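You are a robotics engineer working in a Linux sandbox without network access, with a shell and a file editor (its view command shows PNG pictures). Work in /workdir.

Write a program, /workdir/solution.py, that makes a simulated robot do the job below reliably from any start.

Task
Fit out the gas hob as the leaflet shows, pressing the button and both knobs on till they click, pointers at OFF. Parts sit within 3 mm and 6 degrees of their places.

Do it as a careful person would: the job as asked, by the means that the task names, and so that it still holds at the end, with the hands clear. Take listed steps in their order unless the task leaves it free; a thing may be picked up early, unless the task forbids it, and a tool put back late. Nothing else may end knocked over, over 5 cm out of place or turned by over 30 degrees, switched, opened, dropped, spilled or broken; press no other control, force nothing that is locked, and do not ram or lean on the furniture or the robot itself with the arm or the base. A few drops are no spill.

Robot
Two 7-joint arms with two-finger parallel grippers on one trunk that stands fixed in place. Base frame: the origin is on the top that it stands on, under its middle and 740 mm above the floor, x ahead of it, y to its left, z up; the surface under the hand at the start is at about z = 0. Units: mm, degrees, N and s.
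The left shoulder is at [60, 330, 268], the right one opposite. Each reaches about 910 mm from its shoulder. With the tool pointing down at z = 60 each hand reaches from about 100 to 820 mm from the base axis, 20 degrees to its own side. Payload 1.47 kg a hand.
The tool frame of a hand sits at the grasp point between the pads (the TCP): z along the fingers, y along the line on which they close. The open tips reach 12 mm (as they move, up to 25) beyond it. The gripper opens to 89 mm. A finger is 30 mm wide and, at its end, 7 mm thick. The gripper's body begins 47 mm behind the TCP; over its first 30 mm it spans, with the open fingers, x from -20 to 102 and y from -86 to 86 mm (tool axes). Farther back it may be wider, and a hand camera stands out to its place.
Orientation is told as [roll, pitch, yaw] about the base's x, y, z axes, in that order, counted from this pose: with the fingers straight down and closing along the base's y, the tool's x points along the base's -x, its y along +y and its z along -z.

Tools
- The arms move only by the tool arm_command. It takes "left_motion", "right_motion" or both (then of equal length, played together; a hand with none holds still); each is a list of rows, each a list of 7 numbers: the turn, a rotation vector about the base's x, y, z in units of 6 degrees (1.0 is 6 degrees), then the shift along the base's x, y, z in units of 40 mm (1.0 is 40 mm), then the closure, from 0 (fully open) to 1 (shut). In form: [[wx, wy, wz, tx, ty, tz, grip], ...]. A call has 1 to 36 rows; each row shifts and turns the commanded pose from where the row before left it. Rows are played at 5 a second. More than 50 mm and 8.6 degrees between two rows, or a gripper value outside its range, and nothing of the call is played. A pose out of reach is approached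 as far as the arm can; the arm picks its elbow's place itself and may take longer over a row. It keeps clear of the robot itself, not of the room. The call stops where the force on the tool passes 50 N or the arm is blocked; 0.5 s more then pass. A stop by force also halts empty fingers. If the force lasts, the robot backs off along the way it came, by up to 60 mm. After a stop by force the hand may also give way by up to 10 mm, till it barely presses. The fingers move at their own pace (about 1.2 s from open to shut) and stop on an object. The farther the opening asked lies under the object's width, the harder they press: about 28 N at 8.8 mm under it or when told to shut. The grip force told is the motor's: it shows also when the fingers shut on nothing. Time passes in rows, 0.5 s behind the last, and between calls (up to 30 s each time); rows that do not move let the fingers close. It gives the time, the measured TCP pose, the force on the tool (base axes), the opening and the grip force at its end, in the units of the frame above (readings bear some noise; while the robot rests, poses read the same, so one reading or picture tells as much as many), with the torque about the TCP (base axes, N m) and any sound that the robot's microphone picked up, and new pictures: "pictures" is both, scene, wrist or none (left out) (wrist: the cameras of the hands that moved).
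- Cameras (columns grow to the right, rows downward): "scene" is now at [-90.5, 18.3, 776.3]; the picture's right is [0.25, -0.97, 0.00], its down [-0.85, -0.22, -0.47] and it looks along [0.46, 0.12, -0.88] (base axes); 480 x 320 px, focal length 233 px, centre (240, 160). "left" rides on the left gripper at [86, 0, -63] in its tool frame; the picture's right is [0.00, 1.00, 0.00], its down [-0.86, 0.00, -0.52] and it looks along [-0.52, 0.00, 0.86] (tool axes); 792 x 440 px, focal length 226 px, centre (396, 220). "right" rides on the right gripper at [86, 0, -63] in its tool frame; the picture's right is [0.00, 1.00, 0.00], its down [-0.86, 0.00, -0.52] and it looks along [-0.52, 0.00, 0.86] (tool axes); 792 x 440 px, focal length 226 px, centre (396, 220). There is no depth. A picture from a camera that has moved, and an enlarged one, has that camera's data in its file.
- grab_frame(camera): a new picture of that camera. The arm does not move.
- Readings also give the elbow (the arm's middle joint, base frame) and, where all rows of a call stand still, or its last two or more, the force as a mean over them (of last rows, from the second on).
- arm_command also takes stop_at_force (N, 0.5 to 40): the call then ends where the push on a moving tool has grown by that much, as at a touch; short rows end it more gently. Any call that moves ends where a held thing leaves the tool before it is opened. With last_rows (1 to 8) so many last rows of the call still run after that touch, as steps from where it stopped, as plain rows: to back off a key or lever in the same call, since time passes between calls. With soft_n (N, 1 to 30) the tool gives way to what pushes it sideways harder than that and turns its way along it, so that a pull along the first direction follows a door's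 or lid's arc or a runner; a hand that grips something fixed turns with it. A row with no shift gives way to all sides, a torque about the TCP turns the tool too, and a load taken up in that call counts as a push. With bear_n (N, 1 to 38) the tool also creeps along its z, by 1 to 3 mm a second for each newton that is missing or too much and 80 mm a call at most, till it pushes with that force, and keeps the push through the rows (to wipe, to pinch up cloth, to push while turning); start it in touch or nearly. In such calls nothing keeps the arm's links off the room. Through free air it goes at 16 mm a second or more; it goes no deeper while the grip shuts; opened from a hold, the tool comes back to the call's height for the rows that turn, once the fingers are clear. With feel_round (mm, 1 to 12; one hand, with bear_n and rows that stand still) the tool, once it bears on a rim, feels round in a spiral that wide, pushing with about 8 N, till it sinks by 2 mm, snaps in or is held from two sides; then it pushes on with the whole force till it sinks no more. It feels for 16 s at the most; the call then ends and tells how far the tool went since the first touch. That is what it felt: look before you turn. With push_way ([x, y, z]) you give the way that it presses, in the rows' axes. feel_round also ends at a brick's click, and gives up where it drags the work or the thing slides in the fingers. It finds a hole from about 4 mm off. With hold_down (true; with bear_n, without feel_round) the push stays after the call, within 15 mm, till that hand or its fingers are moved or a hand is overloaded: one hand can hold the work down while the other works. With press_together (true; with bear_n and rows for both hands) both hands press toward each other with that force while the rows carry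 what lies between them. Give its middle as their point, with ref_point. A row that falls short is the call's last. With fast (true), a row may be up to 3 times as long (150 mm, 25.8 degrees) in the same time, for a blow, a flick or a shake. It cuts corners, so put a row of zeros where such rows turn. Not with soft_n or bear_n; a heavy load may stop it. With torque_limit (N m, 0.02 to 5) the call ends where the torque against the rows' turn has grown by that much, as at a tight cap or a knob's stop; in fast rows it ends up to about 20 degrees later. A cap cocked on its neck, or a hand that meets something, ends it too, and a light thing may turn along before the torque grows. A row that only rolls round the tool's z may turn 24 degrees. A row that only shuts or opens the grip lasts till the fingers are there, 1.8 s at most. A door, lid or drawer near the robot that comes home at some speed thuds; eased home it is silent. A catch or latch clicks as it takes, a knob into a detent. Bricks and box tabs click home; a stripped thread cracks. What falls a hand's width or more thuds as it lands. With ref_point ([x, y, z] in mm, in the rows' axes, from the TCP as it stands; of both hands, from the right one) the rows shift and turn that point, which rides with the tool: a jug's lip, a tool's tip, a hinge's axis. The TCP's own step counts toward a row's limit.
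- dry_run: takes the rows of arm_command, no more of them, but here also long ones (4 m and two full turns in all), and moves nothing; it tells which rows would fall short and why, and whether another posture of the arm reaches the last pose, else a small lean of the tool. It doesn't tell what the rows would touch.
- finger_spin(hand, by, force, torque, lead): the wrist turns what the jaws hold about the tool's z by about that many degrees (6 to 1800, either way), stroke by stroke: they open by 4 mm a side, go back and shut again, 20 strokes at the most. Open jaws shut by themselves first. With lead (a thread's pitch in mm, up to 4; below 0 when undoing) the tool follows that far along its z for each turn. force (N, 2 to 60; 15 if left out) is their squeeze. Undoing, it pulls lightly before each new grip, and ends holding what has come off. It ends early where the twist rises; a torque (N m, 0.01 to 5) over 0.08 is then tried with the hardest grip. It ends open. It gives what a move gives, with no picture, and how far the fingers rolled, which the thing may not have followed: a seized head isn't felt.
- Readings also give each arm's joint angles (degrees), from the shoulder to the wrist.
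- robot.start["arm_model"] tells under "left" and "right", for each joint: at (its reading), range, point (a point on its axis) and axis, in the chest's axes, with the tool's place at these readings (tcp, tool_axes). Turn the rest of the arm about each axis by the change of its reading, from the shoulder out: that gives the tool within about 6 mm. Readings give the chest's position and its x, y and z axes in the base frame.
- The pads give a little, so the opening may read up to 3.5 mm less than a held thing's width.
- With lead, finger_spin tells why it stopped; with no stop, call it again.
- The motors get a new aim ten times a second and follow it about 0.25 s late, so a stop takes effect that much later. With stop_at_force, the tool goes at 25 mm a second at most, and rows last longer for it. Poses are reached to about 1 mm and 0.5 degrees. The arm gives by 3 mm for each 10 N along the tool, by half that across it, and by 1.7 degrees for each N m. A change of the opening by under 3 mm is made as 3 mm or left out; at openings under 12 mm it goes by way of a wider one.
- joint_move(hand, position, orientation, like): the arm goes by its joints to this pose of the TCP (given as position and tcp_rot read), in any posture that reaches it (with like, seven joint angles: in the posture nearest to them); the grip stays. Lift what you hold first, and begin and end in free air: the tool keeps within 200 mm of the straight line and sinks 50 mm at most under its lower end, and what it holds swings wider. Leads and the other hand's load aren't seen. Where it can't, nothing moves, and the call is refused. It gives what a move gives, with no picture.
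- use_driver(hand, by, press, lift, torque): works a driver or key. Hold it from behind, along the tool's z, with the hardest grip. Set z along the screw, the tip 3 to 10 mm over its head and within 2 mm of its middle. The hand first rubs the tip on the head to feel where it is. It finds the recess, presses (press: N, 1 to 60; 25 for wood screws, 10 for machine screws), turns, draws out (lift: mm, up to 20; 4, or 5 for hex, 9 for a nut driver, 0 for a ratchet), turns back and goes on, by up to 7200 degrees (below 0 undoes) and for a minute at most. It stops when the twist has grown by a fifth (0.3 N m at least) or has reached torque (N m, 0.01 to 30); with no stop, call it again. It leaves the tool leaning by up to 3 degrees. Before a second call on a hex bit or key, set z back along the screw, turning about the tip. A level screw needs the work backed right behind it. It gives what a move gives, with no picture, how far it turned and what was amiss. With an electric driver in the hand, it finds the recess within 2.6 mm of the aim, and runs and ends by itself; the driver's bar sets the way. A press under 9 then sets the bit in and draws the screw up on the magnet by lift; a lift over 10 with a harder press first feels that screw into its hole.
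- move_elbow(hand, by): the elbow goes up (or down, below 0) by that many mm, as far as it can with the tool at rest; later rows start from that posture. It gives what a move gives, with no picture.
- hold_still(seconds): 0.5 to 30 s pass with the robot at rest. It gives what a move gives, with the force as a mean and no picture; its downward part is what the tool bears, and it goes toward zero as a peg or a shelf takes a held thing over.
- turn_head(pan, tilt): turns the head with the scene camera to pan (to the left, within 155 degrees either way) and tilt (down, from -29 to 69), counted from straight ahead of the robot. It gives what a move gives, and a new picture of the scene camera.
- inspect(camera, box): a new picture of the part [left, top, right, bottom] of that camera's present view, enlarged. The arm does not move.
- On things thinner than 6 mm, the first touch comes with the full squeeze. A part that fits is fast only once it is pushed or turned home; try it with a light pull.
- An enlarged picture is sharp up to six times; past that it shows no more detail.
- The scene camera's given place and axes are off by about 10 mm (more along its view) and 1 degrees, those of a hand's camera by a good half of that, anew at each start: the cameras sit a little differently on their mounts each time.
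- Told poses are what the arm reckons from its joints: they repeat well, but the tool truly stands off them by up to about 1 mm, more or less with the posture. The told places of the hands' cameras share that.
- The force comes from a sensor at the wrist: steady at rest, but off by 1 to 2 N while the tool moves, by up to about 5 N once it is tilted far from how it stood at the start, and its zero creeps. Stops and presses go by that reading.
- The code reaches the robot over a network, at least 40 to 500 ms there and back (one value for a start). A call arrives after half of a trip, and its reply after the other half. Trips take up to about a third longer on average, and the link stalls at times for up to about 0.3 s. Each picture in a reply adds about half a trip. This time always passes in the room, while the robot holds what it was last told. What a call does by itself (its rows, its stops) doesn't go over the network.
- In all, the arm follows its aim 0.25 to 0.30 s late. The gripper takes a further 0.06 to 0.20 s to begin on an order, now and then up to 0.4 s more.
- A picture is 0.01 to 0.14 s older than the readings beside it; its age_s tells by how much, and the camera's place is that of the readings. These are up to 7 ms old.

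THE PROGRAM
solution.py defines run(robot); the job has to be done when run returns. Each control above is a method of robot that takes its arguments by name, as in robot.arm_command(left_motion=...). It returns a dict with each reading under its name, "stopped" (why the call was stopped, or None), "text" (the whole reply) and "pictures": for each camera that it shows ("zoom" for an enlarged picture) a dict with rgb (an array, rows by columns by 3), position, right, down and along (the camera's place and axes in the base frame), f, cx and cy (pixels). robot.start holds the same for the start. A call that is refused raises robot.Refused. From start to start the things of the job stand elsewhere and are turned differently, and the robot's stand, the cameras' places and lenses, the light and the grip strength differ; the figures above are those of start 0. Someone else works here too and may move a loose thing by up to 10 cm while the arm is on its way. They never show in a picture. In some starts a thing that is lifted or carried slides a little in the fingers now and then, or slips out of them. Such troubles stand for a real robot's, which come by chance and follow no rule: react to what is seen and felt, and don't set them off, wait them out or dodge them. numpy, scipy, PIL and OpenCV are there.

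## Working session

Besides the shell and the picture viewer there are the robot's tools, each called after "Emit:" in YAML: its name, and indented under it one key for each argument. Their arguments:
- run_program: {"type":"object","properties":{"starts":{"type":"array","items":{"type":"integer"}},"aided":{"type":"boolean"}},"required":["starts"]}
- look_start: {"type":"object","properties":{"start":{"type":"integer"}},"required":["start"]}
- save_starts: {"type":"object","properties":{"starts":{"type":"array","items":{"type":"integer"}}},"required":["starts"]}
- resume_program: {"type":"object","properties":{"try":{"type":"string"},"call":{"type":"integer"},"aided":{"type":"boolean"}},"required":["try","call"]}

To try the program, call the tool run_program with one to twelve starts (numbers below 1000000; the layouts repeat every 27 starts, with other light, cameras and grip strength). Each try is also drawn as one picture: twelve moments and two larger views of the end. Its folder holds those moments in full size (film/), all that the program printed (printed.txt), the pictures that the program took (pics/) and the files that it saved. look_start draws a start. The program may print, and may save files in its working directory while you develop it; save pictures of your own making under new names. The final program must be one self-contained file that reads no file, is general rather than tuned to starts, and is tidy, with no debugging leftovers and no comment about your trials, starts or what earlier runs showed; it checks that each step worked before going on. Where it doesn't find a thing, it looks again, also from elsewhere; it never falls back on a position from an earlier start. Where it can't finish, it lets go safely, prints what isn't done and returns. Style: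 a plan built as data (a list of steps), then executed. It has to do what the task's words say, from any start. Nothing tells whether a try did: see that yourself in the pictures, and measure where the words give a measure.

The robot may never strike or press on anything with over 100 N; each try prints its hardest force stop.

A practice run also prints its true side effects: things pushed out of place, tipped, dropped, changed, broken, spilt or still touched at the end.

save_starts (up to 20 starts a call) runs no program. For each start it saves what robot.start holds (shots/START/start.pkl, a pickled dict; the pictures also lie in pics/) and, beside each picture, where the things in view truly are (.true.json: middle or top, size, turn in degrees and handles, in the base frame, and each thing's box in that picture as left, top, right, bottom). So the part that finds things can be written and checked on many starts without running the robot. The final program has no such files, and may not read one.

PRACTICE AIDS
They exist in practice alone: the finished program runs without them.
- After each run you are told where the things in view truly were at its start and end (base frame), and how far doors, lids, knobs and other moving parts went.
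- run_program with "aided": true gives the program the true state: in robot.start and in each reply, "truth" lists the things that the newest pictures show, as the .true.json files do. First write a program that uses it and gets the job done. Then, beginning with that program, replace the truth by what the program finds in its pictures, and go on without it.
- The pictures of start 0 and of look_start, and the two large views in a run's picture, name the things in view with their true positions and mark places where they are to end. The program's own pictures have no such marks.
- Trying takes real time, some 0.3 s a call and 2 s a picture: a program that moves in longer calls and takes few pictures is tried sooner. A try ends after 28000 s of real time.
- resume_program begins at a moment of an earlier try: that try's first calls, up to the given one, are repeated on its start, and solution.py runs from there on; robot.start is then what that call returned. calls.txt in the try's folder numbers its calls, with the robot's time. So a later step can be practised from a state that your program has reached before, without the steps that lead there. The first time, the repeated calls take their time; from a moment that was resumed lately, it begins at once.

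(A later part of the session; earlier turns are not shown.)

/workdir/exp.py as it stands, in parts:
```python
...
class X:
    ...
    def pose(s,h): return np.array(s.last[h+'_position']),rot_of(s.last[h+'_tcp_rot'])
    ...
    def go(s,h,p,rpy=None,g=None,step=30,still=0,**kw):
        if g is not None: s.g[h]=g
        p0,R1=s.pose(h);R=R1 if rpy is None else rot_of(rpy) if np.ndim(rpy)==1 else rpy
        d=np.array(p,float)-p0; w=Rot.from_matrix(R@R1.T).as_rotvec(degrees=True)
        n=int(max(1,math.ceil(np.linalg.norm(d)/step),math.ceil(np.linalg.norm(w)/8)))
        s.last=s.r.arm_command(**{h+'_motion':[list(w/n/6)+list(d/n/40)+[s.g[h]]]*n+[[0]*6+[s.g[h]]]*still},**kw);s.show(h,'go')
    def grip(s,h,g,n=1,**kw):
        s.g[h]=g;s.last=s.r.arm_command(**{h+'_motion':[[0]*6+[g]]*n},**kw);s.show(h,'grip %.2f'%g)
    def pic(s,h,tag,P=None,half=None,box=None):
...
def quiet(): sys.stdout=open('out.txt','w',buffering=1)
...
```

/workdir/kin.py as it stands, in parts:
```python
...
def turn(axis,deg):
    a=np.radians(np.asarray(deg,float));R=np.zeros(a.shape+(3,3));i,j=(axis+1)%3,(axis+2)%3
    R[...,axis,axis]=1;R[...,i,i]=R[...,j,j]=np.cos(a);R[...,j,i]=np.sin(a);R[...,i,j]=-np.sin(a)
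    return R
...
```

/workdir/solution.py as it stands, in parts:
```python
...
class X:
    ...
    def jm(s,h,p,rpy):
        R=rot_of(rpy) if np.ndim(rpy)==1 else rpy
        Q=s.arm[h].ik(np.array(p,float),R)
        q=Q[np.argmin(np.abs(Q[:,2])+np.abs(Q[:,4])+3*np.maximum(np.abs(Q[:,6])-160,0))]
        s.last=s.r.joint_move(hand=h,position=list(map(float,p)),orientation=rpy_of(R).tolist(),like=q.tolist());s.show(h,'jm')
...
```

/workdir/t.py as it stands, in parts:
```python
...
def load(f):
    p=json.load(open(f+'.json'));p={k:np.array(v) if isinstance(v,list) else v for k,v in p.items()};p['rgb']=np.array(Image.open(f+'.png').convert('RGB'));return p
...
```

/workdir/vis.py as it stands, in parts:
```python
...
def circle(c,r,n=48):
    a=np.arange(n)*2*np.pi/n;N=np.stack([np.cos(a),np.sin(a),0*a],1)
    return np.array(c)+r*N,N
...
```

```bash
cd /workdir && ls && cat exp.py && cat solution.py && cat kin.py && cat body.py && cat vis.py
```

```text
base.py
body.py
exp.py
k1.py
kin.py
mont.py
pics
runs
shots
solution.py
start0
t.py
t2.py
t3.py
top.py
v
vis.py
import pickle
class X:
    def __init__(s,robot):
        s.r=robot;s.last=robot.start;s.arm={h:Arm(robot.start,h) for h in('left','right')};s.g={'left':0.,'right':0.};s.log=[]
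    def q(s,h): return np.array(s.last[h+'_joint angles'])
    def pose(s,h): return np.array(s.last[h+'_position']),rot_of(s.last[h+'_tcp_rot'])
    def show(s,h,tag):
        l=s.last;print(tag,h,l[h+'_position'],l[h+'_tcp_rot'],'F',l[h+'_wrist_force'],'T',l[h+'_wrist_torque'],'w',l[h+'_grip_width'],l[h+'_grasp_force'],l['stopped'],{k:v for k,v in l.items() if not k.startswith(('left_','right_','chest','head')) and k not in('text','pictures','stopped','truth','arm_model')})
    def jm(s,h,p,rpy):
        R=rot_of(rpy) if np.ndim(rpy)==1 else rpy
        Q=s.arm[h].ik(np.array(p,float),R)
        q=Q[np.argmin(np.abs(Q[:,2])+np.abs(Q[:,4])+3*np.maximum(np.abs(Q[:,6])-160,0))]
        s.last=s.r.joint_move(hand=h,position=list(map(float,p)),orientation=rpy_of(R).tolist(),like=q.tolist());s.show(h,'jm')
    def go(s,h,p,rpy=None,g=None,step=30,still=0,**kw):
        if g is not None: s.g[h]=g
        p0,R1=s.pose(h);R=R1 if rpy is None else rot_of(rpy) if np.ndim(rpy)==1 else rpy
        d=np.array(p,float)-p0; w=Rot.from_matrix(R@R1.T).as_rotvec(degrees=True)
        n=int(max(1,math.ceil(np.linalg.norm(d)/step),math.ceil(np.linalg.norm(w)/8)))
        s.last=s.r.arm_command(**{h+'_motion':[list(w/n/6)+list(d/n/40)+[s.g[h]]]*n+[[0]*6+[s.g[h]]]*still},**kw);s.show(h,'go')
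    def grip(s,h,g,n=1,**kw):
        s.g[h]=g;s.last=s.r.arm_command(**{h+'_motion':[[0]*6+[g]]*n},**kw);s.show(h,'grip %.2f'%g)
    def pic(s,h,tag,P=None,half=None,box=None):
        if P is not None:
            p,R=s.pose(h);d=R.T@(np.array(P)-p)-[86,0,-63];z=d@[-.517,0,.856]
            u,v=396+225.9*d[1]/z,220+225.9*(d@[-.856,0,-.517])/z;r=min(max(half*225.9/z,30),220)
            u=np.clip(u,r*1.8,792-r*1.8);v=np.clip(v,r,440-r)
            box=[int(u-r*1.8),int(v-r),int(u+r*1.8),int(v+r)]
        o=s.r.grab_frame(camera=h)['pictures'][h] if box is None else s.r.inspect(camera=h,box=box)['pictures']['zoom']
        o=dict(o,tag=tag,hand=h,last={k:v for k,v in s.last.items() if k not in('pictures','text','arm_model')});s.log.append(o)
        return o
    def save(s): pickle.dump(s.log,open('log.pkl','wb'))
import sys
def quiet(): sys.stdout=open('out.txt','w',buffering=1)
def tips(w): return 12+math.sqrt(55**2-(w/2-9)**2)-42.04
def show(s,h,tag):
    l=s.last
    ex=[ln[:230] for ln in l['text'].split('\n') if not ln.startswith(('left_','right_','chest','head','time_s')) and 'joints allow' not in ln]
    if tag!='jm' or ex: print(tag,l[h+'_position'],l[h+'_tcp_rot'],'F',l[h+'_wrist_force'],'w',l[h+'_grip_width'],l['time_s'],*[e.replace('the commanded pose now lies on the row\'s line, as far along as the tool got','').replace('the force on the tool changed by as much as was asked','touch') for e in ex])
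X.show=show
import numpy as np, math
from scipy.spatial.transform import Rotation as Rot
DOWN=np.diag([-1.,1,-1])
UP=np.array([0,0,1.])
def rot_of(rpy): return Rot.from_euler('xyz',rpy,degrees=True).as_matrix()@DOWN
def rpy_of(R): return Rot.from_matrix(R@DOWN).as_euler('xyz',degrees=True)
def turn(axis,deg):
    a=np.radians(np.asarray(deg,float));R=np.zeros(a.shape+(3,3));i,j=(axis+1)%3,(axis+2)%3
    R[...,axis,axis]=1;R[...,i,i]=R[...,j,j]=np.cos(a);R[...,j,i]=np.sin(a);R[...,i,j]=-np.sin(a)
    return R
def unit(v): return v/np.maximum(np.linalg.norm(v,axis=-1,keepdims=True),1e-9)
def wrap(a): return (a+180)%360-180
class Arm:
    AXES=(2,1,2,1,2,1,2)
    def __init__(s,start,h):
        m=start['arm_model'][h]
        s.lo,s.hi=np.array(m['range']).T
        R,t=np.eye(3),np.array(start['chest position'],float);P=[];s.sign=np.ones(7)
        for i,(p,a,q) in enumerate(zip(np.array(m['point']),np.array(m['axis']),m['at'])):
            P.append(R@p+t);s.sign[i]=np.sign((R@a)[s.AXES[i]])
            B=Rot.from_rotvec(-q*unit(a),degrees=True).as_matrix()
            t=R@(p-B@p)+t;R=R@B
        flat=np.array([1,0,1.])
        s.S=P[0];s.upper=(P[3]-P[0])*flat;s.fore=(P[4]-P[3])*flat;s.hand=(R@m['tcp']+t-P[4])*flat
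        s.mount=np.round(R@np.array(m['tool_axes']).T)
    def frames(s,q):
        q=np.atleast_2d(q)*s.sign;R=np.eye(3);Rs=[]
        for i,ax in enumerate(s.AXES):
            R=R@turn(ax,q[:,i]);Rs.append(R)
        Rs[6]=Rs[6]@s.mount
        S=np.tile(s.S,(len(q),1));E=S+Rs[2]@s.upper;W=E+Rs[3]@s.fore
        return Rs,[S,S,S,E,W,W,W+Rs[5]@s.hand]
    def fk(s,q):
        Rs,O=s.frames(q);return O[6][0],Rs[6][0]
    def ik(s,p,R,psi=np.arange(-180,180,10.)):
        """all postures for pose, by direction psi of the wrist offset"""
        z=R[:,2];out=np.array(p,float)-s.S;out[2]=0
        e0=unit(np.cross(z,np.cross(out,UP)))
        e0=e0 if e0@out>=0 else -e0
        c,n=np.cos(np.radians(psi))[:,None],np.sin(np.radians(psi))[:,None]
        x6=-(c*e0+n*np.cross(z,e0));y6=np.cross(z,x6)
        R6=np.stack([x6,y6,np.tile(z,(len(x6),1))],-1)
        d=p-R6@s.hand-s.S;L=np.linalg.norm(d,axis=1);u=d/L[:,None]
        a,b=np.linalg.norm(s.upper),np.linalg.norm(s.fore)
        with np.errstate(invalid='ignore'):
            q4=np.degrees(np.arccos((L*L-a*a-b*b)/(2*a*b))+math.atan2(s.upper[0],s.upper[2])-math.atan2(s.fore[0],s.fore[2]))
            ul=unit(turn(1,-q4)@s.upper+s.fore)
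            k=(u*y6).sum(1);m=y6-k[:,None]*u;mn=np.linalg.norm(m,axis=1);m=m/mn[:,None]
            cs=ul[:,2]*k/(ul[:,0]*mn)
            sn=np.sqrt(1-cs*cs)
        sols=[]
        for sg in (1,-1):
            v=cs[:,None]*m+sg*sn[:,None]*np.cross(u,m)
            x4=ul[:,0:1]*u+ul[:,2:3]*v;z4=ul[:,2:3]*u-ul[:,0:1]*v
            R4=np.stack([x4,np.cross(z4,x4),z4],-1);R3=R4@turn(1,-q4)
            Wr=R4.transpose(0,2,1)@R6;T=R6.transpose(0,2,1)@R@s.mount.T
            q5=np.arctan2(-Wr[:,0,1],Wr[:,1,1]);q6=np.arctan2(-Wr[:,2,0],Wr[:,2,2]);q7=np.arctan2(T[:,1,0],T[:,0,0])
            for f in (1,-1):
                q1=np.arctan2(f*R3[:,1,2],f*R3[:,0,2]);q2=f*np.arccos(np.clip(R3[:,2,2],-1,1));q3=np.arctan2(f*R3[:,2,1],-f*R3[:,2,0])
                sols.append(np.degrees(np.stack([q1,q2,q3,np.radians(q4),q5,q6,q7],1))*s.sign)
        q=np.concatenate(sols);q=q[np.isfinite(q).all(1)]
        return q[((q>s.lo+2)&(q<s.hi-2)).all(1)]
import pickle
class X:
    def __init__(s,robot):
        s.r=robot;s.last=robot.start;s.arm={h:Arm(robot.start,h) for h in('left','right')};s.g={'left':0.,'right':0.};s.log=[]
    def q(s,h): return np.array(s.last[h+'_joint angles'])
    def pose(s,h): return np.array(s.last[h+'_position']),rot_of(s.last[h+'_tcp_rot'])
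    def show(s,h,tag):
        l=s.last;print(tag,h,l[h+'_position'],l[h+'_tcp_rot'],'F',l[h+'_wrist_force'],'T',l[h+'_wrist_torque'],'w',l[h+'_grip_width'],l[h+'_grasp_force'],l['stopped'],{k:v for k,v in l.items() if not k.startswith(('left_','right_','chest','head')) and k not in('text','pictures','stopped','truth','arm_model')})
    def jm(s,h,p,rpy):
        R=rot_of(rpy) if np.ndim(rpy)==1 else rpy
        Q=s.arm[h].ik(np.array(p,float),R)
        q=Q[np.argmin(np.abs(Q[:,2])+np.abs(Q[:,4])+3*np.maximum(np.abs(Q[:,6])-160,0))]
        s.last=s.r.joint_move(hand=h,position=list(map(float,p)),orientation=rpy_of(R).tolist(),like=q.tolist());s.show(h,'jm')
    def go(s,h,p,rpy=None,g=None,step=30,still=0,**kw):
        if g is not None: s.g[h]=g
        p0,R1=s.pose(h);R=R1 if rpy is None else rot_of(rpy) if np.ndim(rpy)==1 else rpy
        d=np.array(p,float)-p0; w=Rot.from_matrix(R@R1.T).as_rotvec(degrees=True)
        n=int(max(1,math.ceil(np.linalg.norm(d)/step),math.ceil(np.linalg.norm(w)/8)))
        s.last=s.r.arm_command(**{h+'_motion':[list(w/n/6)+list(d/n/40)+[s.g[h]]]*n+[[0]*6+[s.g[h]]]*still},**kw);s.show(h,'go')
    def grip(s,h,g,n=1,**kw):
        s.g[h]=g;s.last=s.r.arm_command(**{h+'_motion':[[0]*6+[g]]*n},**kw);s.show(h,'grip %.2f'%g)
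    def pic(s,h,tag,P=None,half=None,box=None):
        if P is not None:
            p,R=s.pose(h);d=R.T@(np.array(P)-p)-[86,0,-63];z=d@[-.517,0,.856]
            u,v=396+225.9*d[1]/z,220+225.9*(d@[-.856,0,-.517])/z;r=min(max(half*225.9/z,30),220)
            u=np.clip(u,r*1.8,792-r*1.8);v=np.clip(v,r,440-r)
            box=[int(u-r*1.8),int(v-r),int(u+r*1.8),int(v+r)]
        o=s.r.grab_frame(camera=h)['pictures'][h] if box is None else s.r.inspect(camera=h,box=box)['pictures']['zoom']
        o=dict(o,tag=tag,hand=h,last={k:v for k,v in s.last.items() if k not in('pictures','text','arm_model')});s.log.append(o)
        return o
    def save(s): pickle.dump(s.log,open('log.pkl','wb'))
import sys
def quiet(): sys.stdout=open('out.txt','w',buffering=1)
def tips(w): return 12+math.sqrt(55**2-(w/2-9)**2)-42.04
def show(s,h,tag):
    l=s.last
    ex=[ln[:230] for ln in l['text'].split('\n') if not ln.startswith(('left_','right_','chest','head','time_s')) and 'joints allow' not in ln]
    if tag!='jm' or ex: print(tag,l[h+'_position'],l[h+'_tcp_rot'],'F',l[h+'_wrist_force'],'w',l[h+'_grip_width'],l['time_s'],*[e.replace('the commanded pose now lies on the row\'s line, as far along as the tool got','').replace('the force on the tool changed by as much as was asked','touch') for e in ex])
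X.show=show
def run(robot):
    quiet()
    x=X(robot);h='right'
    def jq(h,q):
        p,R=x.arm[h].fk(q);x.last=robot.joint_move(hand=h,position=p.tolist(),orientation=rpy_of(R).tolist(),like=list(q))
    def tr(name):
        r=robot.grab_frame(camera='right')
        print('   truth',[(t['centre'],t['yaw'],t['tilt']) for t in r['truth'] if t['name']==name])
    def H(a,b): return (np.array([305.88,206.44,0])+turn(2,-89.21)@[a,b,0])[:2]
    def pick(h,P,w,z,yaw):
        print('--- pick',P)
        x.grip(h,1-(w+16)/88.7)
        x.jm(h,[*P,140],(0,0,yaw));x.go(h,[*P,z+tips(w)],still=1)
        x.grip(h,1);x.go(h,[*P,140])
    x.jm('left',[300,600,300],(0,0,180))
    pick(h,(127,-104),46,10.5,180)
    T=H(42,0)
    x.jm(h,[*T,140],(0,0,180));x.go(h,[*T,60+33.6]);x.go(h,[*T,40+33.6],step=2,stop_at_force=5,still=0);x.grip(h,1,2)
    x.grip(h,.35);x.go(h,[*T,140]);x.pic(h,'a',P=[*T,60],half=40)
    jq(h,[20,-10,0,90,0,80,0]);jq(h,[-50,-10,0,90,0,80,0]);jq(h,[-120,-10,0,90,0,80,0])
    h='left'
    x.jm(h,[400,100,300],(0,0,180));x.jm(h,[250,-100,200],(0,0,-112))
    pick(h,(113,-200),46,9.5,-112)
    x.pic(h,'held',box=[252,200,540,360])
    x.jm(h,[250,-50,140],(0,0,-112))
    x.jm(h,[*T,140],(0,0,180));x.go(h,[*T,70+32.6]);x.go(h,[*T,50+32.6],step=2,stop_at_force=5,still=0);x.grip(h,1,2)
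    x.grip(h,.35);x.go(h,[*T,140]);x.pic(h,'a',P=[*T,60],half=40)
    x.jm(h,[300,600,300],(0,0,180))
    h='right'
    jq(h,[-50,-10,0,90,0,80,0]);x.jm(h,[400,-300,300],(0,0,180))
    for (a,b,z,th) in [(-46,0,38.6,30),(-25,-74,27,0),(-42,-74,28,30)]:
        print('--- test',a,b,th)
        R=rot_of([0,th,184]);tip=np.array([399,-222,z])+turn(2,4)@[a,b,0];p=tip-25*R[:,2]
        x.grip(h,.7);x.jm(h,p+[0,0,80],R);x.go(h,p);x.grip(h,1);x.go(h,p+[0,0,50],step=15,still=4);tr('pan support');x.pic(h,'s')
        x.go(h,p+[-100,0,50]);x.go(h,p+[0,0,50],still=4);tr('pan support')
        x.go(h,p+[0,0,.5],step=10);x.grip(h,.7);x.go(h,p+[0,0,80]);tr('pan support')
    c=(np.array([399,-222,0])+turn(2,4)@[-42,0,0])[:2]
    pick(h,c,8,37,184)
    T=H(42,-42)
    x.jm(h,[*T,150],(0,0,180.79));x.go(h,[*T,52+62]);x.pic(h,'a');x.go(h,[*T,36+62],step=2,stop_at_force=12,still=0);x.grip(h,1,2)
    x.grip(h,.7);x.go(h,[*T,200]);x.pic(h,'a')
    pick(h,(393,-72),36,9,-84)
    T=H(183,-2)
    x.jm(h,[*T,140],(0,0,-84+.79-96));x.go(h,[*T,62+33.2]);x.pic(h,'a',box=[252,180,540,340]);x.go(h,[*T,36+33.2],step=1,stop_at_force=4,still=0);x.grip(h,1,2)
    for f in (8,8,8,8):
        p=x.pose(h)[0];x.go(h,p-[0,0,8],step=1,stop_at_force=f);x.grip(h,1,2)
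    x.grip(h,.45);x.go(h,[*T,140]);x.pic(h,'a',P=[*T,60],half=40)
    pick(h,(234,-216),22,7,180)
    T=H(183,-74)
    x.jm(h,[*T,140],(0,0,180));x.go(h,[*T,60+32]);x.go(h,[*T,36+32],step=1,stop_at_force=4,still=0);x.grip(h,1,2)
    x.grip(h,.6);x.go(h,[*T,110]);x.grip(h,1);x.go(h,[*T,70],step=1,stop_at_force=3)
    for f in (8,8,8,8):
        p=x.pose(h)[0];x.go(h,p-[0,0,8],step=1,stop_at_force=f);x.grip(h,1,2)
    x.go(h,[*T,140]);x.grip(h,0);x.pic(h,'a')
    x.save()
import numpy as np, math
from scipy.spatial.transform import Rotation as Rot
DOWN=np.diag([-1.,1,-1])
UP=np.array([0,0,1.])
def rot_of(rpy): return Rot.from_euler('xyz',rpy,degrees=True).as_matrix()@DOWN
def rpy_of(R): return Rot.from_matrix(R@DOWN).as_euler('xyz',degrees=True)
def turn(axis,deg):
    a=np.radians(np.asarray(deg,float));R=np.zeros(a.shape+(3,3));i,j=(axis+1)%3,(axis+2)%3
    R[...,axis,axis]=1;R[...,i,i]=R[...,j,j]=np.cos(a);R[...,j,i]=np.sin(a);R[...,i,j]=-np.sin(a)
    return R
def unit(v): return v/np.maximum(np.linalg.norm(v,axis=-1,keepdims=True),1e-9)
def wrap(a): return (a+180)%360-180
class Arm:
    AXES=(2,1,2,1,2,1,2)
    def __init__(s,start,h):
        m=start['arm_model'][h]
        s.lo,s.hi=np.array(m['range']).T
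        R,t=np.eye(3),np.array(start['chest position'],float);P=[];s.sign=np.ones(7)
        for i,(p,a,q) in enumerate(zip(np.array(m['point']),np.array(m['axis']),m['at'])):
            P.append(R@p+t);s.sign[i]=np.sign((R@a)[s.AXES[i]])
            B=Rot.from_rotvec(-q*unit(a),degrees=True).as_matrix()
            t=R@(p-B@p)+t;R=R@B
        flat=np.array([1,0,1.])
        s.S=P[0];s.upper=(P[3]-P[0])*flat;s.fore=(P[4]-P[3])*flat;s.hand=(R@m['tcp']+t-P[4])*flat
        s.mount=np.round(R@np.array(m['tool_axes']).T)
    def frames(s,q):
        q=np.atleast_2d(q)*s.sign;R=np.eye(3);Rs=[]
        for i,ax in enumerate(s.AXES):
            R=R@turn(ax,q[:,i]);Rs.append(R)
        Rs[6]=Rs[6]@s.mount
        S=np.tile(s.S,(len(q),1));E=S+Rs[2]@s.upper;W=E+Rs[3]@s.fore
        return Rs,[S,S,S,E,W,W,W+Rs[5]@s.hand]
    def fk(s,q):
        Rs,O=s.frames(q);return O[6][0],Rs[6][0]
    def ik(s,p,R,psi=np.arange(-180,180,10.)):
        """all postures for pose, by direction psi of the wrist offset"""
        z=R[:,2];out=np.array(p,float)-s.S;out[2]=0
        e0=unit(np.cross(z,np.cross(out,UP)))
        e0=e0 if e0@out>=0 else -e0
        c,n=np.cos(np.radians(psi))[:,None],np.sin(np.radians(psi))[:,None]
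        x6=-(c*e0+n*np.cross(z,e0));y6=np.cross(z,x6)
        R6=np.stack([x6,y6,np.tile(z,(len(x6),1))],-1)
        d=p-R6@s.hand-s.S;L=np.linalg.norm(d,axis=1);u=d/L[:,None]
        a,b=np.linalg.norm(s.upper),np.linalg.norm(s.fore)
        with np.errstate(invalid='ignore'):
            q4=np.degrees(np.arccos((L*L-a*a-b*b)/(2*a*b))+math.atan2(s.upper[0],s.upper[2])-math.atan2(s.fore[0],s.fore[2]))
            ul=unit(turn(1,-q4)@s.upper+s.fore)
            k=(u*y6).sum(1);m=y6-k[:,None]*u;mn=np.linalg.norm(m,axis=1);m=m/mn[:,None]
            cs=ul[:,2]*k/(ul[:,0]*mn)
            sn=np.sqrt(1-cs*cs)
        sols=[]
        for sg in (1,-1):
            v=cs[:,None]*m+sg*sn[:,None]*np.cross(u,m)
            x4=ul[:,0:1]*u+ul[:,2:3]*v;z4=ul[:,2:3]*u-ul[:,0:1]*v
            R4=np.stack([x4,np.cross(z4,x4),z4],-1);R3=R4@turn(1,-q4)
            Wr=R4.transpose(0,2,1)@R6;T=R6.transpose(0,2,1)@R@s.mount.T
            q5=np.arctan2(-Wr[:,0,1],Wr[:,1,1]);q6=np.arctan2(-Wr[:,2,0],Wr[:,2,2]);q7=np.arctan2(T[:,1,0],T[:,0,0])
            for f in (1,-1):
                q1=np.arctan2(f*R3[:,1,2],f*R3[:,0,2]);q2=f*np.arccos(np.clip(R3[:,2,2],-1,1));q3=np.arctan2(f*R3[:,2,1],-f*R3[:,2,0])
                sols.append(np.degrees(np.stack([q1,q2,q3,np.radians(q4),q5,q6,q7],1))*s.sign)
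        q=np.concatenate(sols);q=q[np.isfinite(q).all(1)]
        return q[((q>s.lo+2)&(q<s.hi-2)).all(1)]
from kin import *
def tips(w): return 12+math.sqrt(55**2-(w/2-9)**2)-42.04
def beads(a,b,r,n): return [(*p,r) for p in np.linspace(a,b,n)]
LINKS={
 0:[(0,0,-70,48),(0,-8,0,52)],
 1:[(0,72,-10,54),(0,72,45,54),(0,72,100,52),(0,10,105,48),(0,0,160,45)],
 2:[(0,0,215,45),(15,0,260,46),(52,30,293,45),(52,-25,293,45)],
 3:[(0,-75,0,45),(-35,-80,45,40),(-75,-70,95,42),(-77,0,100,46),(-77,0,160,45),(-77,0,215,45)],
 4:[(0,-45,-85,35),(0,-75,-45,30),(0,-60,0,42)],
 5:[(0,25,0,48),(0,-20,0,45),(-70,0,-5,52),(-76,0,55,42)],
}
def hand_spheres(w):
    t=tips(w);y=w/2
    s=[(0,0,-150,42),(0,-14,-115,40),(0,14,-115,40),(-42,0,-118,20),(-42,0,-95,19),(90,0,-73,21),(68,0,-92,12),(50,0,-103,12)]
    s+=beads((0,-30,-70),(0,30,-70),27,3)
    for g in(1,-1):
        s+=[(0,g*(y+8),t-55,15),(0,g*(y+28),t-72,15),(0,g*(y+14),t-88,14)]
        s+=beads((0,g*(y+7),t-15),(0,g*(y+7),t-40),9,3)
        for x in(-11,0,11): s+=beads((x,g*(y+3.5),t-4),(x,g*(y+3.5),t-40),4.5,4)
    return np.array(s,float)
FIXED=[(0,0,-255,60),(0,0,-200,50),(0,0,-140,48),(-80,0,-235,28)]
MAST=[(0,0,10,55),(0,0,50,55),(20,0,95,35),(-20,0,95,35)]+beads((-20,0,150),(-80,0,750),40,12)
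def spheres(arm,q,w,side=1):
    Rs,O=arm.frames(q);out=[]
    for k,L in list(LINKS.items())+[(6,hand_spheres(w))]:
        L=np.array(L,float)
        if k<6:L[:,1]*=side
        out.append(np.c_[O[k][0]+L[:,:3]@Rs[k][0].T,L[:,3]])
    return np.concatenate(out)
import numpy as np,cv2
from scipy.optimize import least_squares
from scipy.ndimage import map_coordinates
from kin import *
class Cam:
    def __init__(s,pic,fix=np.zeros(6)):
        R=np.stack([pic['right'],pic['down'],pic['along']],1)
        s.R=R@Rot.from_rotvec(fix[3:],degrees=True).as_matrix();s.p=pic['position']+R@fix[:3]
        s.f=pic['f'];s.c=np.array([pic['cx'],pic['cy']])-.5
    def proj(s,P):
        d=(P-s.p)@s.R;return s.c+s.f*d[...,:2]/np.maximum(d[...,2:],1)
    def hit(s,uv,z):
        uv=np.asarray(uv,float);d=np.concatenate([(uv-s.c)/s.f,np.ones(uv.shape[:-1]+(1,))],-1)@s.R.T
        return s.p+d*((z-s.p[2])/d[...,2])[...,None]
def circle(c,r,n=48):
    a=np.arange(n)*2*np.pi/n;N=np.stack([np.cos(a),np.sin(a),0*a],1)
    return np.array(c)+r*N,N
def rect(hx,hy,z,step=4):
    P=[];N=[]
    for sg in(1,-1):
        for x in np.arange(-hx+6,hx-5,step):P.append([x,sg*hy,z]);N.append([0,sg,0])
        for y in np.arange(-hy+6,hy-5,step):P.append([sg*hx,y,z]);N.append([sg,0,0])
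    return np.array(P,float),np.array(N,float)
def normals(cam,P,N):
    uv=cam.proj(P);t=cam.proj(P+np.cross(UP,N)*.1)-uv;n=unit(np.stack([t[:,1],-t[:,0]],1))
    return uv,n*np.sign(((cam.proj(P+N*.1)-uv)*n).sum(1))[:,None]
def profile(ch,uv,n,rng,step=.5):
    t=np.arange(-rng,rng+step/2,step);g=(uv[:,None]+t[None,:,None]*n[:,None]).astype('f4')
    return t,cv2.remap(ch,g[...,0],g[...,1],cv2.INTER_LINEAR,borderValue=np.nan)
def peak(t,s):
    k=np.clip(np.argmax(s,1),1,len(t)-2);i=np.arange(len(s));a,b,c=s[i,k-1],s[i,k],s[i,k+1]
    return t[k]+np.clip(.5*(a-c)/np.minimum(a-2*b+c,-1e-9),-1,1)*(t[1]-t[0]),b
def green(rgb):
    f=cv2.GaussianBlur(rgb.astype('f4'),(0,0),.7)+8
    return np.log(f[...,1]/np.sqrt(f[...,0]*f[...,2]))
```

```bash
cd /workdir && tail -12 runs/013_start0/calls.txt | cut -c1-200; ls runs/013_start0 runs/013_start0/pics; python3 -c "
import json
d=json.load(open('shots/0/pics/000_scene.true.json')) if False else None
"; ls shots/0 shots/0/pics 2>/dev/null; ls pics | head
```

```text
112 175.1 s arm_command
113 177.1 s joint_move
114 178.8 s arm_command
115 180.3 s arm_command
116 181.9 s arm_command
117 183.8 s joint_move
118 185.0 s arm_command
119 187.9 s arm_command
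120 189.0 s arm_command
121 190.3 s arm_command
122 191.2 s arm_command
123 192.7 s arm_command
runs/013_start0:
calls.txt
film
film.png
out.txt
pics
printed.txt
solution.py

runs/013_start0/pics:
000_left.json
000_left.png
000_right.json
000_right.png
000_scene.json
000_scene.png
016_zoom.json
016_zoom.png
031_zoom.json
031_zoom.png
041_zoom.json
041_zoom.png
053_right.json
053_right.png
054_right.json
054_right.png
057_right.json
057_right.png
062_right.json
062_right.png
070_right.json
070_right.png
071_right.json
071_right.png
074_right.json
074_right.png
079_right.json
079_right.png
087_right.json
087_right.png
088_right.json
088_right.png
091_right.json
091_right.png
096_right.json
096_right.png
106_right.json
106_right.png
111_right.json
111_right.png
121_zoom.json
121_zoom.png
136_zoom.json
136_zoom.png
shots/0:
pics
start.pkl

shots/0/pics:
000_left.json
000_left.png
000_left.true.json
000_right.json
000_right.png
000_right.true.json
000_scene.json
000_scene.png
000_scene.true.json
```

```bash
cd /workdir && python3 - <<'E'
src=open('kin.py').read()+open('exp.py').read()
open('head.py','w').write(src)
E
cat head.py > solution.py; cat >> solution.py <<'E'
class Y(X):
    def __init__(s,robot):
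        s.r=robot;s.last=robot.start;s.g={'left':0.,'right':1.};s.log=[]
        s.arm={}
def run(robot):
    quiet()
    print([k for k in robot.start])
    x=Y(robot);h='right'
    def tr():
        r=robot.grab_frame(camera='right')
        print('   truth',[(t['name'],t['centre'],t['yaw'],t['tilt']) for t in r['truth'] if t['name'] in('hob knob','spark button','gas hob','hob')])
        return r
    r=tr();print([t['name'] for t in r['truth']]);print(r['truth'][0])
    def H(a,b): return (np.array([305.88,206.44,0])+turn(2,-89.21)@[a,b,0])[:2]
    for T,top in((H(183,-74),63),(H(183,-2),69)):
        x.go(h,[*T,120]);x.go(h,[*T,top+24.2+4]);x.go(h,[*T,top+24.2-8],step=1,stop_at_force=3);x.grip(h,1,2);tr()
        for f in (6,10,15,20,25,30,35):
            p=x.pose(h)[0];x.go(h,p-[0,0,20],step=1,stop_at_force=f);print('  f',f,x.last['text'][:0]);tr()
        x.go(h,[*T,120])
    print(x.last['text'])
    x.grip(h,0);x.pic(h,'a',P=[*T,60],half=80)
E
```

```text
(no output)
```

Emit:
resume_program:
  try: "013_start0"
  call: 123
  aided: true

```text
start 0: the program ran to its end; ended at 251 s after 43 calls; force stops 0; side effects: none; picture: runs/014_start0/film.png
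truly, at the start (base frame, mm): gas hob middle [306.0, 206.0, 33.0], turned -89.0 degrees; large burner crown middle [173.0, 491.0, 10.0], turned -77.0 degrees; large burner cap middle [315.0, 646.0, 8.0], turned 74.0 degrees; pan support middle [492.0, 572.0, 24.0], turned 42.0 degrees; small burner crown middle [127.0, -104.0, 10.0], turned 141.0 degrees; small burner cap middle [113.0, -200.0, 8.0], turned -56.0 degrees; pan support middle [399.0, -222.0, 24.0], turned 4.0 degrees; hob knob middle [393.0, -72.0, 12.0], turned 6.0 degrees; spark button middle [234.0, -216.0, 9.0], turned 167.0 degrees; gas hob leaflet middle [661.0, 216.0, 133.0], turned -90.0 degrees
truly, at the end (base frame, mm): gas hob middle [305.0, 207.0, 33.0], turned -89.0 degrees; large burner crown middle [173.0, 491.0, 10.0], turned -77.0 degrees; large burner cap middle [315.0, 646.0, 8.0], turned 74.0 degrees; pan support middle [492.0, 572.0, 24.0], turned 42.0 degrees; small burner crown middle [307.0, 165.0, 57.0], turned 140.0 degrees; small burner cap middle [307.0, 164.0, 68.0], turned -124.0 degrees; pan support middle [289.0, 163.0, 66.0], turned 1.0 degrees; hob knob middle [306.0, 24.0, 56.0], turned -91.0 degrees; spark button middle [234.0, 23.0, 53.0], turned 156.0 degrees; gas hob leaflet middle [661.0, 216.0, 133.0], turned -90.0 degrees
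```

```bash
cd /workdir && cat runs/014_start0/out.txt | cut -c1-420; cat runs/014_start0/printed.txt | tail -5; ls runs/014_start0/pics | tail
```

```text
['stopped', 'text', 'time_s', 'left_position', 'left_tcp_rot', 'left_wrist_force', 'left_mean force', 'left_wrist_torque', 'left_grip_width', 'left_grasp_force', 'left_joint angles', 'left_elbow', 'right_position', 'right_tcp_rot', 'right_wrist_force', 'right_mean force', 'right_wrist_torque', 'right_grip_width', 'right_grasp_force', 'right_joint angles', 'right_elbow', "right joints allow a turn about the tool's z o
   truth [('gas hob', [305.0, 207.0, 33.0], -89.0, 0), ('hob knob', [305.0, 24.0, 57.0], -91.0, 0), ('spark button', [234.0, 23.0, 54.0], 155.0, 0)]
['gas hob', 'large burner crown', 'large burner cap', 'pan support', 'small burner crown', 'small burner cap', 'pan support', 'hob knob', 'spark button']
{'name': 'gas hob', 'centre': [305.0, 207.0, 33.0], 'size': [460.0, 230.0, 65.0], 'yaw': -89.0, 'tilt': 0, 'foot_top_z': [0.0, 65.0]}
go [234.5, 22.7, 120.7] [-0.3, 0.0, 179.9] F [-0.5, 0.1, 0.3] w 0.0 193.9
go [234.2, 21.9, 90.8] [-0.2, -0.1, 179.9] F [-0.3, -0.2, 0.4] w 0.0 194.8
go [234.3, 22.1, 87.7] [-0.2, 0.0, 179.9] F [0.2, -0.3, 0.2] w 0.0 196.7 stopped in row 6 (right hand): touch; 
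grip 1.00 [234.3, 22.1, 87.7] [-0.2, 0.0, 179.9] F [0.2, -0.2, 0.3] w 0.0 197.8
   truth [('gas hob', [305.0, 207.0, 33.0], -89.0, 0), ('hob knob', [305.0, 24.0, 57.0], -91.0, 0), ('spark button', [234.0, 23.0, 54.0], 156.0, 0)]
go [234.4, 22.3, 87.6] [-0.2, 0.0, 179.9] F [0.2, 0.0, 0.4] w 0.0 199.7 stopped in row 4 (right hand): touch; 
  f 6 
   truth [('gas hob', [305.0, 207.0, 33.0], -89.0, 0), ('hob knob', [305.0, 24.0, 57.0], -91.0, 0), ('spark button', [234.0, 23.0, 54.0], 156.0, 0)]
go [234.5, 22.6, 87.6] [-0.2, -0.1, 179.9] F [0.0, -0.7, 1.3] w 0.0 201.8 stopped in row 6 (right hand): touch; 
  f 10 
   truth [('gas hob', [305.0, 207.0, 33.0], -89.0, 0), ('hob knob', [305.0, 24.0, 57.0], -91.0, 0), ('spark button', [234.0, 23.0, 54.0], 156.0, 0)]
go [234.5, 23.2, 86.6] [-0.2, -0.1, 179.9] F [-0.1, 0.3, 0.4] w 0.0 204.5 heard: snap stopped in row 9 (right hand): touch; 
  f 15 
   truth [('gas hob', [305.0, 207.0, 33.0], -89.0, 0), ('hob knob', [305.0, 24.0, 57.0], -91.0, 0), ('spark button', [234.0, 23.0, 53.0], 156.0, 0)]
go [234.6, 22.9, 86.5] [-0.2, 0.0, 179.9] F [-0.6, -0.7, 1.5] w 0.0 207.6 stopped in row 10 (right hand): touch; 
  f 20 
   truth [('gas hob', [305.0, 207.0, 33.0], -89.0, 0), ('hob knob', [305.0, 24.0, 57.0], -91.0, 0), ('spark button', [234.0, 23.0, 53.0], 156.0, 0)]
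go [234.7, 23.2, 86.5] [-0.2, 0.0, 179.9] F [-0.8, -0.5, 1.6] w 0.0 210.8 stopped in row 11 (right hand): touch; 
  f 25 
   truth [('gas hob', [305.0, 207.0, 33.0], -89.0, 0), ('hob knob', [305.0, 24.0, 57.0], -91.0, 0), ('spark button', [234.0, 23.0, 53.0], 156.0, 0)]
go [234.7, 23.3, 86.5] [-0.2, 0.0, 179.9] F [-0.4, -0.6, 1.8] w 0.0 214.4 stopped in row 13 (right hand): touch; 
  f 30 
   truth [('gas hob', [305.0, 207.0, 33.0], -89.0, 0), ('hob knob', [305.0, 24.0, 57.0], -91.0, 0), ('spark button', [234.0, 23.0, 53.0], 156.0, 0)]
go [234.7, 23.0, 86.5] [-0.1, -0.1, 179.9] F [-1.3, -1.6, 3.2] w 0.0 218.5 stopped in row 16 (right hand): touch; 
  f 35 
   truth [('gas hob', [305.0, 207.0, 33.0], -89.0, 0), ('hob knob', [305.0, 24.0, 57.0], -91.0, 0), ('spark button', [234.0, 23.0, 53.0], 156.0, 0)]
go [234.6, 21.6, 119.6] [-0.3, 0.0, 179.9] F [-0.4, -0.1, 0.0] w 0.0 219.9
go [306.7, 23.7, 120.0] [-0.2, -0.2, 179.9] F [-0.6, -0.1, -0.1] w 0.0 221.2
go [305.8, 22.6, 96.8] [-0.2, -0.1, 179.9] F [0.0, -0.6, 0.1] w 0.0 222.1
go [305.7, 24.0, 93.5] [-0.2, 0.0, 179.9] F [-0.5, -0.1, 1.0] w 0.0 224.0 stopped in row 6 (right hand): touch; 
grip 1.00 [305.7, 24.0, 93.5] [-0.2, 0.0, 179.9] F [-0.4, -0.2, 0.9] w 0.0 225.1
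   truth [('gas hob', [305.0, 207.0, 33.0], -89.0, 0), ('hob knob', [305.0, 24.0, 57.0], -91.0, 0), ('spark button', [234.0, 23.0, 53.0], 156.0, 0)]
go [306.0, 24.2, 93.5] [-0.2, 0.0, 179.9] F [-0.6, -0.2, 0.7] w 0.0 227.0 stopped in row 4 (right hand): touch; 
  f 6 
   truth [('gas hob', [305.0, 207.0, 33.0], -89.0, 0), ('hob knob', [306.0, 24.0, 57.0], -91.0, 0), ('spark button', [234.0, 23.0, 53.0], 156.0, 0)]
go [306.2, 24.5, 93.5] [-0.2, 0.0, 179.9] F [-0.6, -0.9, 1.1] w 0.0 229.1 stopped in row 6 (right hand): touch; 
  f 10 
   truth [('gas hob', [305.0, 207.0, 33.0], -89.0, 0), ('hob knob', [306.0, 24.0, 57.0], -91.0, 0), ('spark button', [234.0, 23.0, 53.0], 156.0, 0)]
go [306.6, 24.1, 93.6] [-0.2, 0.0, 179.9] F [-0.3, 0.0, 0.7] w 0.0 232.0 stopped in row 9 (right hand): touch; 
  f 15 
   truth [('gas hob', [305.0, 207.0, 33.0], -89.0, 0), ('hob knob', [306.0, 24.0, 57.0], -91.0, 0), ('spark button', [234.0, 23.0, 53.0], 156.0, 0)]
go [306.6, 24.5, 93.6] [-0.2, 0.0, 179.9] F [-0.8, -0.1, 1.1] w 0.0 235.2 stopped in row 11 (right hand): touch; 
  f 20 
   truth [('gas hob', [305.0, 207.0, 33.0], -89.0, 0), ('hob knob', [306.0, 24.0, 57.0], -91.0, 0), ('spark button', [234.0, 23.0, 53.0], 156.0, 0)]
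go [306.7, 24.1, 93.5] [-0.2, 0.0, 179.9] F [-0.2, -0.4, 1.9] w 0.0 238.8 stopped in row 13 (right hand): touch; 
  f 25 
   truth [('gas hob', [305.0, 207.0, 33.0], -89.0, 0), ('hob knob', [305.0, 24.0, 57.0], -91.0, 0), ('spark button', [234.0, 23.0, 53.0], 156.0, 0)]
go [306.5, 24.8, 92.7] [-0.2, -0.1, 179.9] F [-0.6, 0.0, 0.3] w 0.0 242.8 heard: snap stopped in row 15 (right hand): touch; 
  f 30 
   truth [('gas hob', [305.0, 207.0, 33.0], -89.0, 0), ('hob knob', [306.0, 24.0, 56.0], -91.0, 0), ('spark button', [234.0, 23.0, 53.0], 156.0, 0)]
go [306.2, 23.8, 92.6] [-0.2, 0.0, 179.9] F [-0.2, -0.2, 1.4] w 0.0 247.0 stopped in row 16 (right hand): touch; 
  f 35 
   truth [('gas hob', [305.0, 207.0, 33.0], -89.0, 0), ('hob knob', [306.0, 24.0, 56.0], -91.0, 0), ('spark button', [234.0, 23.0, 53.0], 156.0, 0)]
go [306.3, 22.9, 119.2] [-0.3, 0.0, 179.9] F [0.1, 0.2, 0.4] w 0.0 248.2
time_s: 248.2
left_position: [300.2, 599.9, 299.9]
left_tcp_rot: [0.2, -0.1, -179.8]
left_wrist_force: [-0.3, 0.0, -0.2]
left_wrist_torque: [0.0, -0.04, 0.01]
left_grip_width: 57.1
left_grasp_force: 0.0
left_joint angles: [-49.8, -22.8, 1.2, 127.3, 0.5, 75.6, -48.7]
left_elbow: [19.0, 279.9, 559.0]
right_position: [306.3, 22.9, 119.2]
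right_tcp_rot: [-0.3, 0.0, 179.9]
right_wrist_force: [0.1, 0.2, 0.4]
right_wrist_torque: [-0.03, 0.01, 0.0]
right_grip_width: 0.0
right_grasp_force: 22.6
right_joint angles: [52.6, 1.6, 2.4, 134.7, 0.1, 43.6, 55.0]
right_elbow: [94.9, -281.0, 559.0]
right joints allow a turn about the tool's z of: [120.0, -230.0]
chest position: [-0.0, -0.2, 268.0]
chest axes: [[1.0, 0.0, 0.0], [0.0, 1.0, 0.0], [0.0, 0.0, 1.0]]
head pan, tilt: [14.7, 61.7]
grip 0.00 [306.3, 22.8, 119.8] [-0.2, -0.1, 179.9] F [-0.4, -0.1, -0.1] w 88.7 250.3
188_right.json
188_right.png
190_right.json
190_right.png
193_right.json
193_right.png
195_right.json
195_right.png
198_zoom.json
198_zoom.png
```

```bash
cd /workdir && cat > lay.py <<'E'
import json,glob,numpy as np,cv2
def truth(n):
    T=[]
    for m in [k for k in range(0,2000) if k%27==n%27]:
      for f in glob.glob(f'shots/{m}/pics/*.true.json'):
        d=json.load(open(f));d=d if isinstance(d,list) else d.get('things',d)
        for t in d:
            c=t.get('centre') or t.get('middle')
            if not any(u['name']==t['name'] and np.hypot(*(np.array(u['centre'])-c)[:2])<3 for u in T): T.append(dict(t,centre=c))
    return T
if __name__=='__main__':
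    print(open('shots/0/pics/000_scene.true.json').read()[:600])
    ims=[]
    for n in range(27):
        T=truth(n);im=np.full((330,300,3),255,'u1');s=.17
        P=lambda x,y:(int(150-y*s),int(200-x*s))
        for y in(330,-330):cv2.circle(im,P(60,y),int(60*s),(0,0,0),1);cv2.circle(im,P(60,y),int(724*s),(200,200,200),1)
        cv2.circle(im,P(0,0),int(55*s),(0,0,0),-1)
        for t in T:
            c=t['centre'];sz=t['size'];a=np.radians(t['yaw']);R=np.array([[np.cos(a),-np.sin(a)],[np.sin(a),np.cos(a)]])
            col={'gas hob':(120,120,120),'pan support':(0,0,0),'gas hob leaflet':(255,0,0),'spark button':(0,0,255),'hob knob':(0,160,0)}.get(t['name'],(0,140,255))
            if sz[0]>100:
                pts=[P(*(np.array(c[:2])+R@[i*sz[0]/2,j*sz[1]/2])) for i,j in((1,1),(1,-1),(-1,-1),(-1,1))];cv2.polylines(im,[np.array(pts)],True,col,1)
                if t['name']=='gas hob':cv2.circle(im,P(*(np.array(c[:2])+R@[183,72])),2,(0,0,255),-1)
            else: cv2.circle(im,P(*c[:2]),max(2,int(sz[0]/2*s)),col,-1)
        cv2.putText(im,f'{n}: {len(T)}',(5,20),0,.6,(0,0,0),1);cv2.rectangle(im,(0,0),(299,329),(0,0,0),1);ims.append(im[:300])
    ims.append(ims[0]*0)
    cv2.imwrite('v/lay.png',np.vstack([np.hstack(ims[i:i+7]) for i in range(0,28,7)]))
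E
python3 lay.py
```

```text
{"time_s": 0.0, "things": [{"name": "gas hob", "centre": [306.0, 206.0, 33.0], "size": [460.0, 230.0, 65.0], "yaw": -89.0, "tilt": 0, "foot_top_z": [0.0, 65.0], "box": [145, 116, 285, 196]}, {"name": "large burner crown", "centre": [173.0, 491.0, 10.0], "size": [60.0, 60.0, 20.0], "yaw": -77.0, "tilt": 0, "foot_top_z": [0.0, 20.0]}, {"name": "large burner cap", "centre": [315.0, 646.0, 8.0], "size": [60.0, 60.0, 16.0], "yaw": 74.0, "tilt": 0, "foot_top_z": [0.0, 16.0], "box": [104, 124, 120, 137]}, {"name": "pan support", "centre": [492.0, 572.0, 24.0], "size": [158.0, 158.0, 48.0], "yaw": 42.
```

View /workdir/v/lay.png

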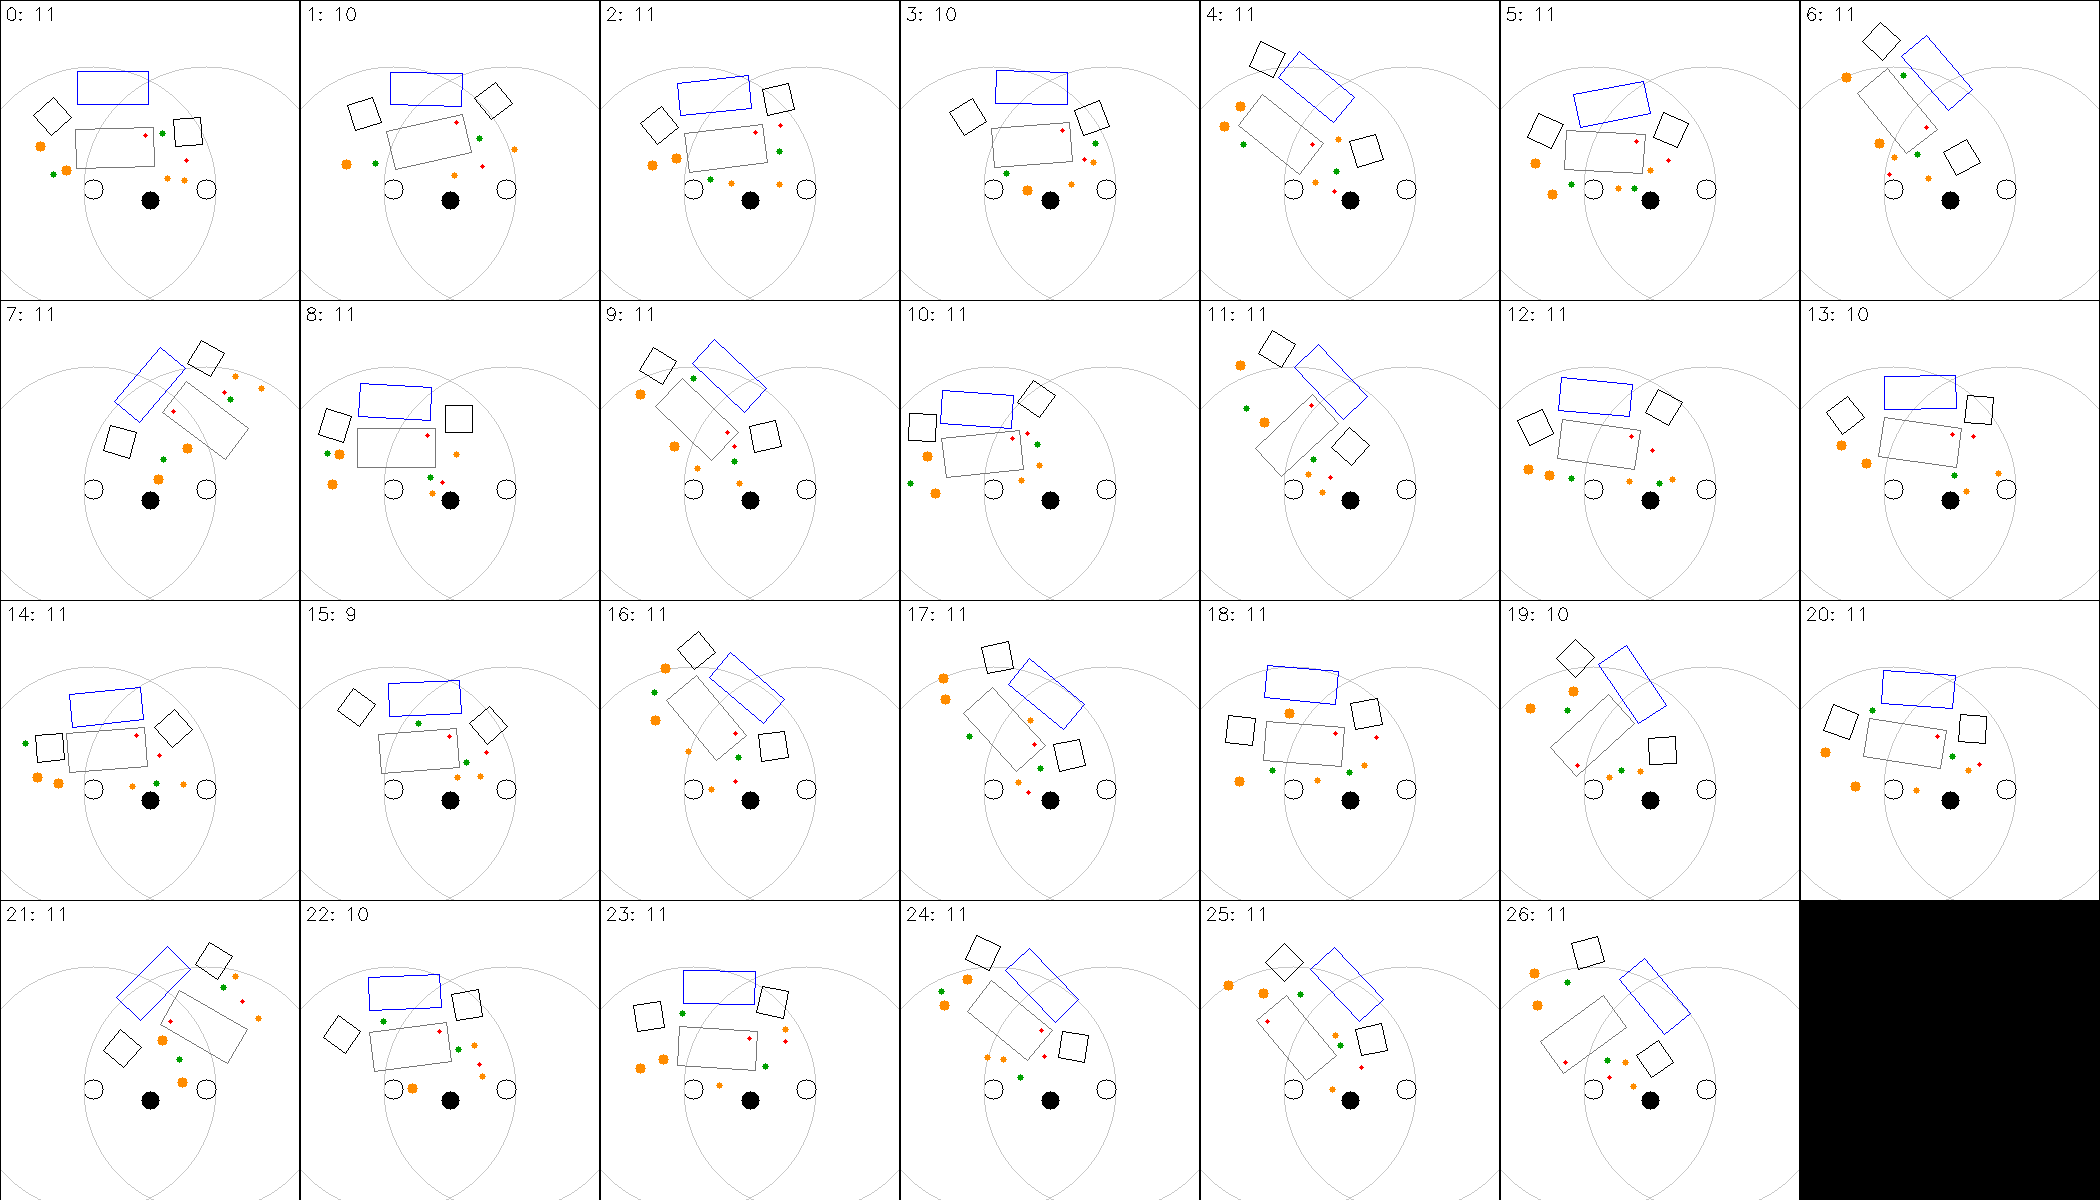

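```bash
cd /workdir && cat head.py > solution.py; cat >> solution.py <<'E'
def run(robot):
    quiet()
    x=X(robot);h='left'
    for pan,tilt in((-135,15),(-65,10),(0,5),(65,10),(135,15),(0,-29)):
        robot.turn_head(pan=pan,tilt=tilt)
    def mv(d,n=1,still=0,**kw):
        p0=x.pose(h)[0]
        x.last=robot.arm_command(**{h+'_motion':[[0,0,0,*(np.array(d)/n/40),0]]*n+[[0]*7]*still},**kw)
        print(d,n,still,'moved',np.round(x.pose(h)[0]-p0,1),x.last[h+'_position'],x.last[h+'_tcp_rot'],x.last['time_s'])
    x.jm(h,[400,450,200],(0,0,180));print(x.last[h+'_position'])
    for k in range(2):mv([0,0,0],still=3)
    mv([0,0,-70],3)
    for k in range(3):mv([0,0,0],still=3)
    for k in range(4):mv([.5,0,0])
    for k in range(4):mv([-.5,0,0])
    for k in range(3):mv([0,1,0])
    for k in range(3):mv([0,-1,0])
    mv([0,0,20],1);mv([0,0,-20],10);mv([0,0,20],10);mv([0,0,-20],10,still=5);mv([0,0,20],10,still=5)
    mv([0,0,-20],10,stop_at_force=5);mv([0,0,20],10,stop_at_force=5)
    mv([20,0,0],1,still=2);mv([-20,0,0],1,still=2);mv([0,20,0],1,still=2);mv([0,-20,0],1,still=2)
    x.last=robot.hold_still(seconds=3);print(x.last[h+'_position']);print(x.last['text'])
    x.last=robot.grab_frame(camera=h);print(list(x.last))
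E
```

```text
(no output)
```

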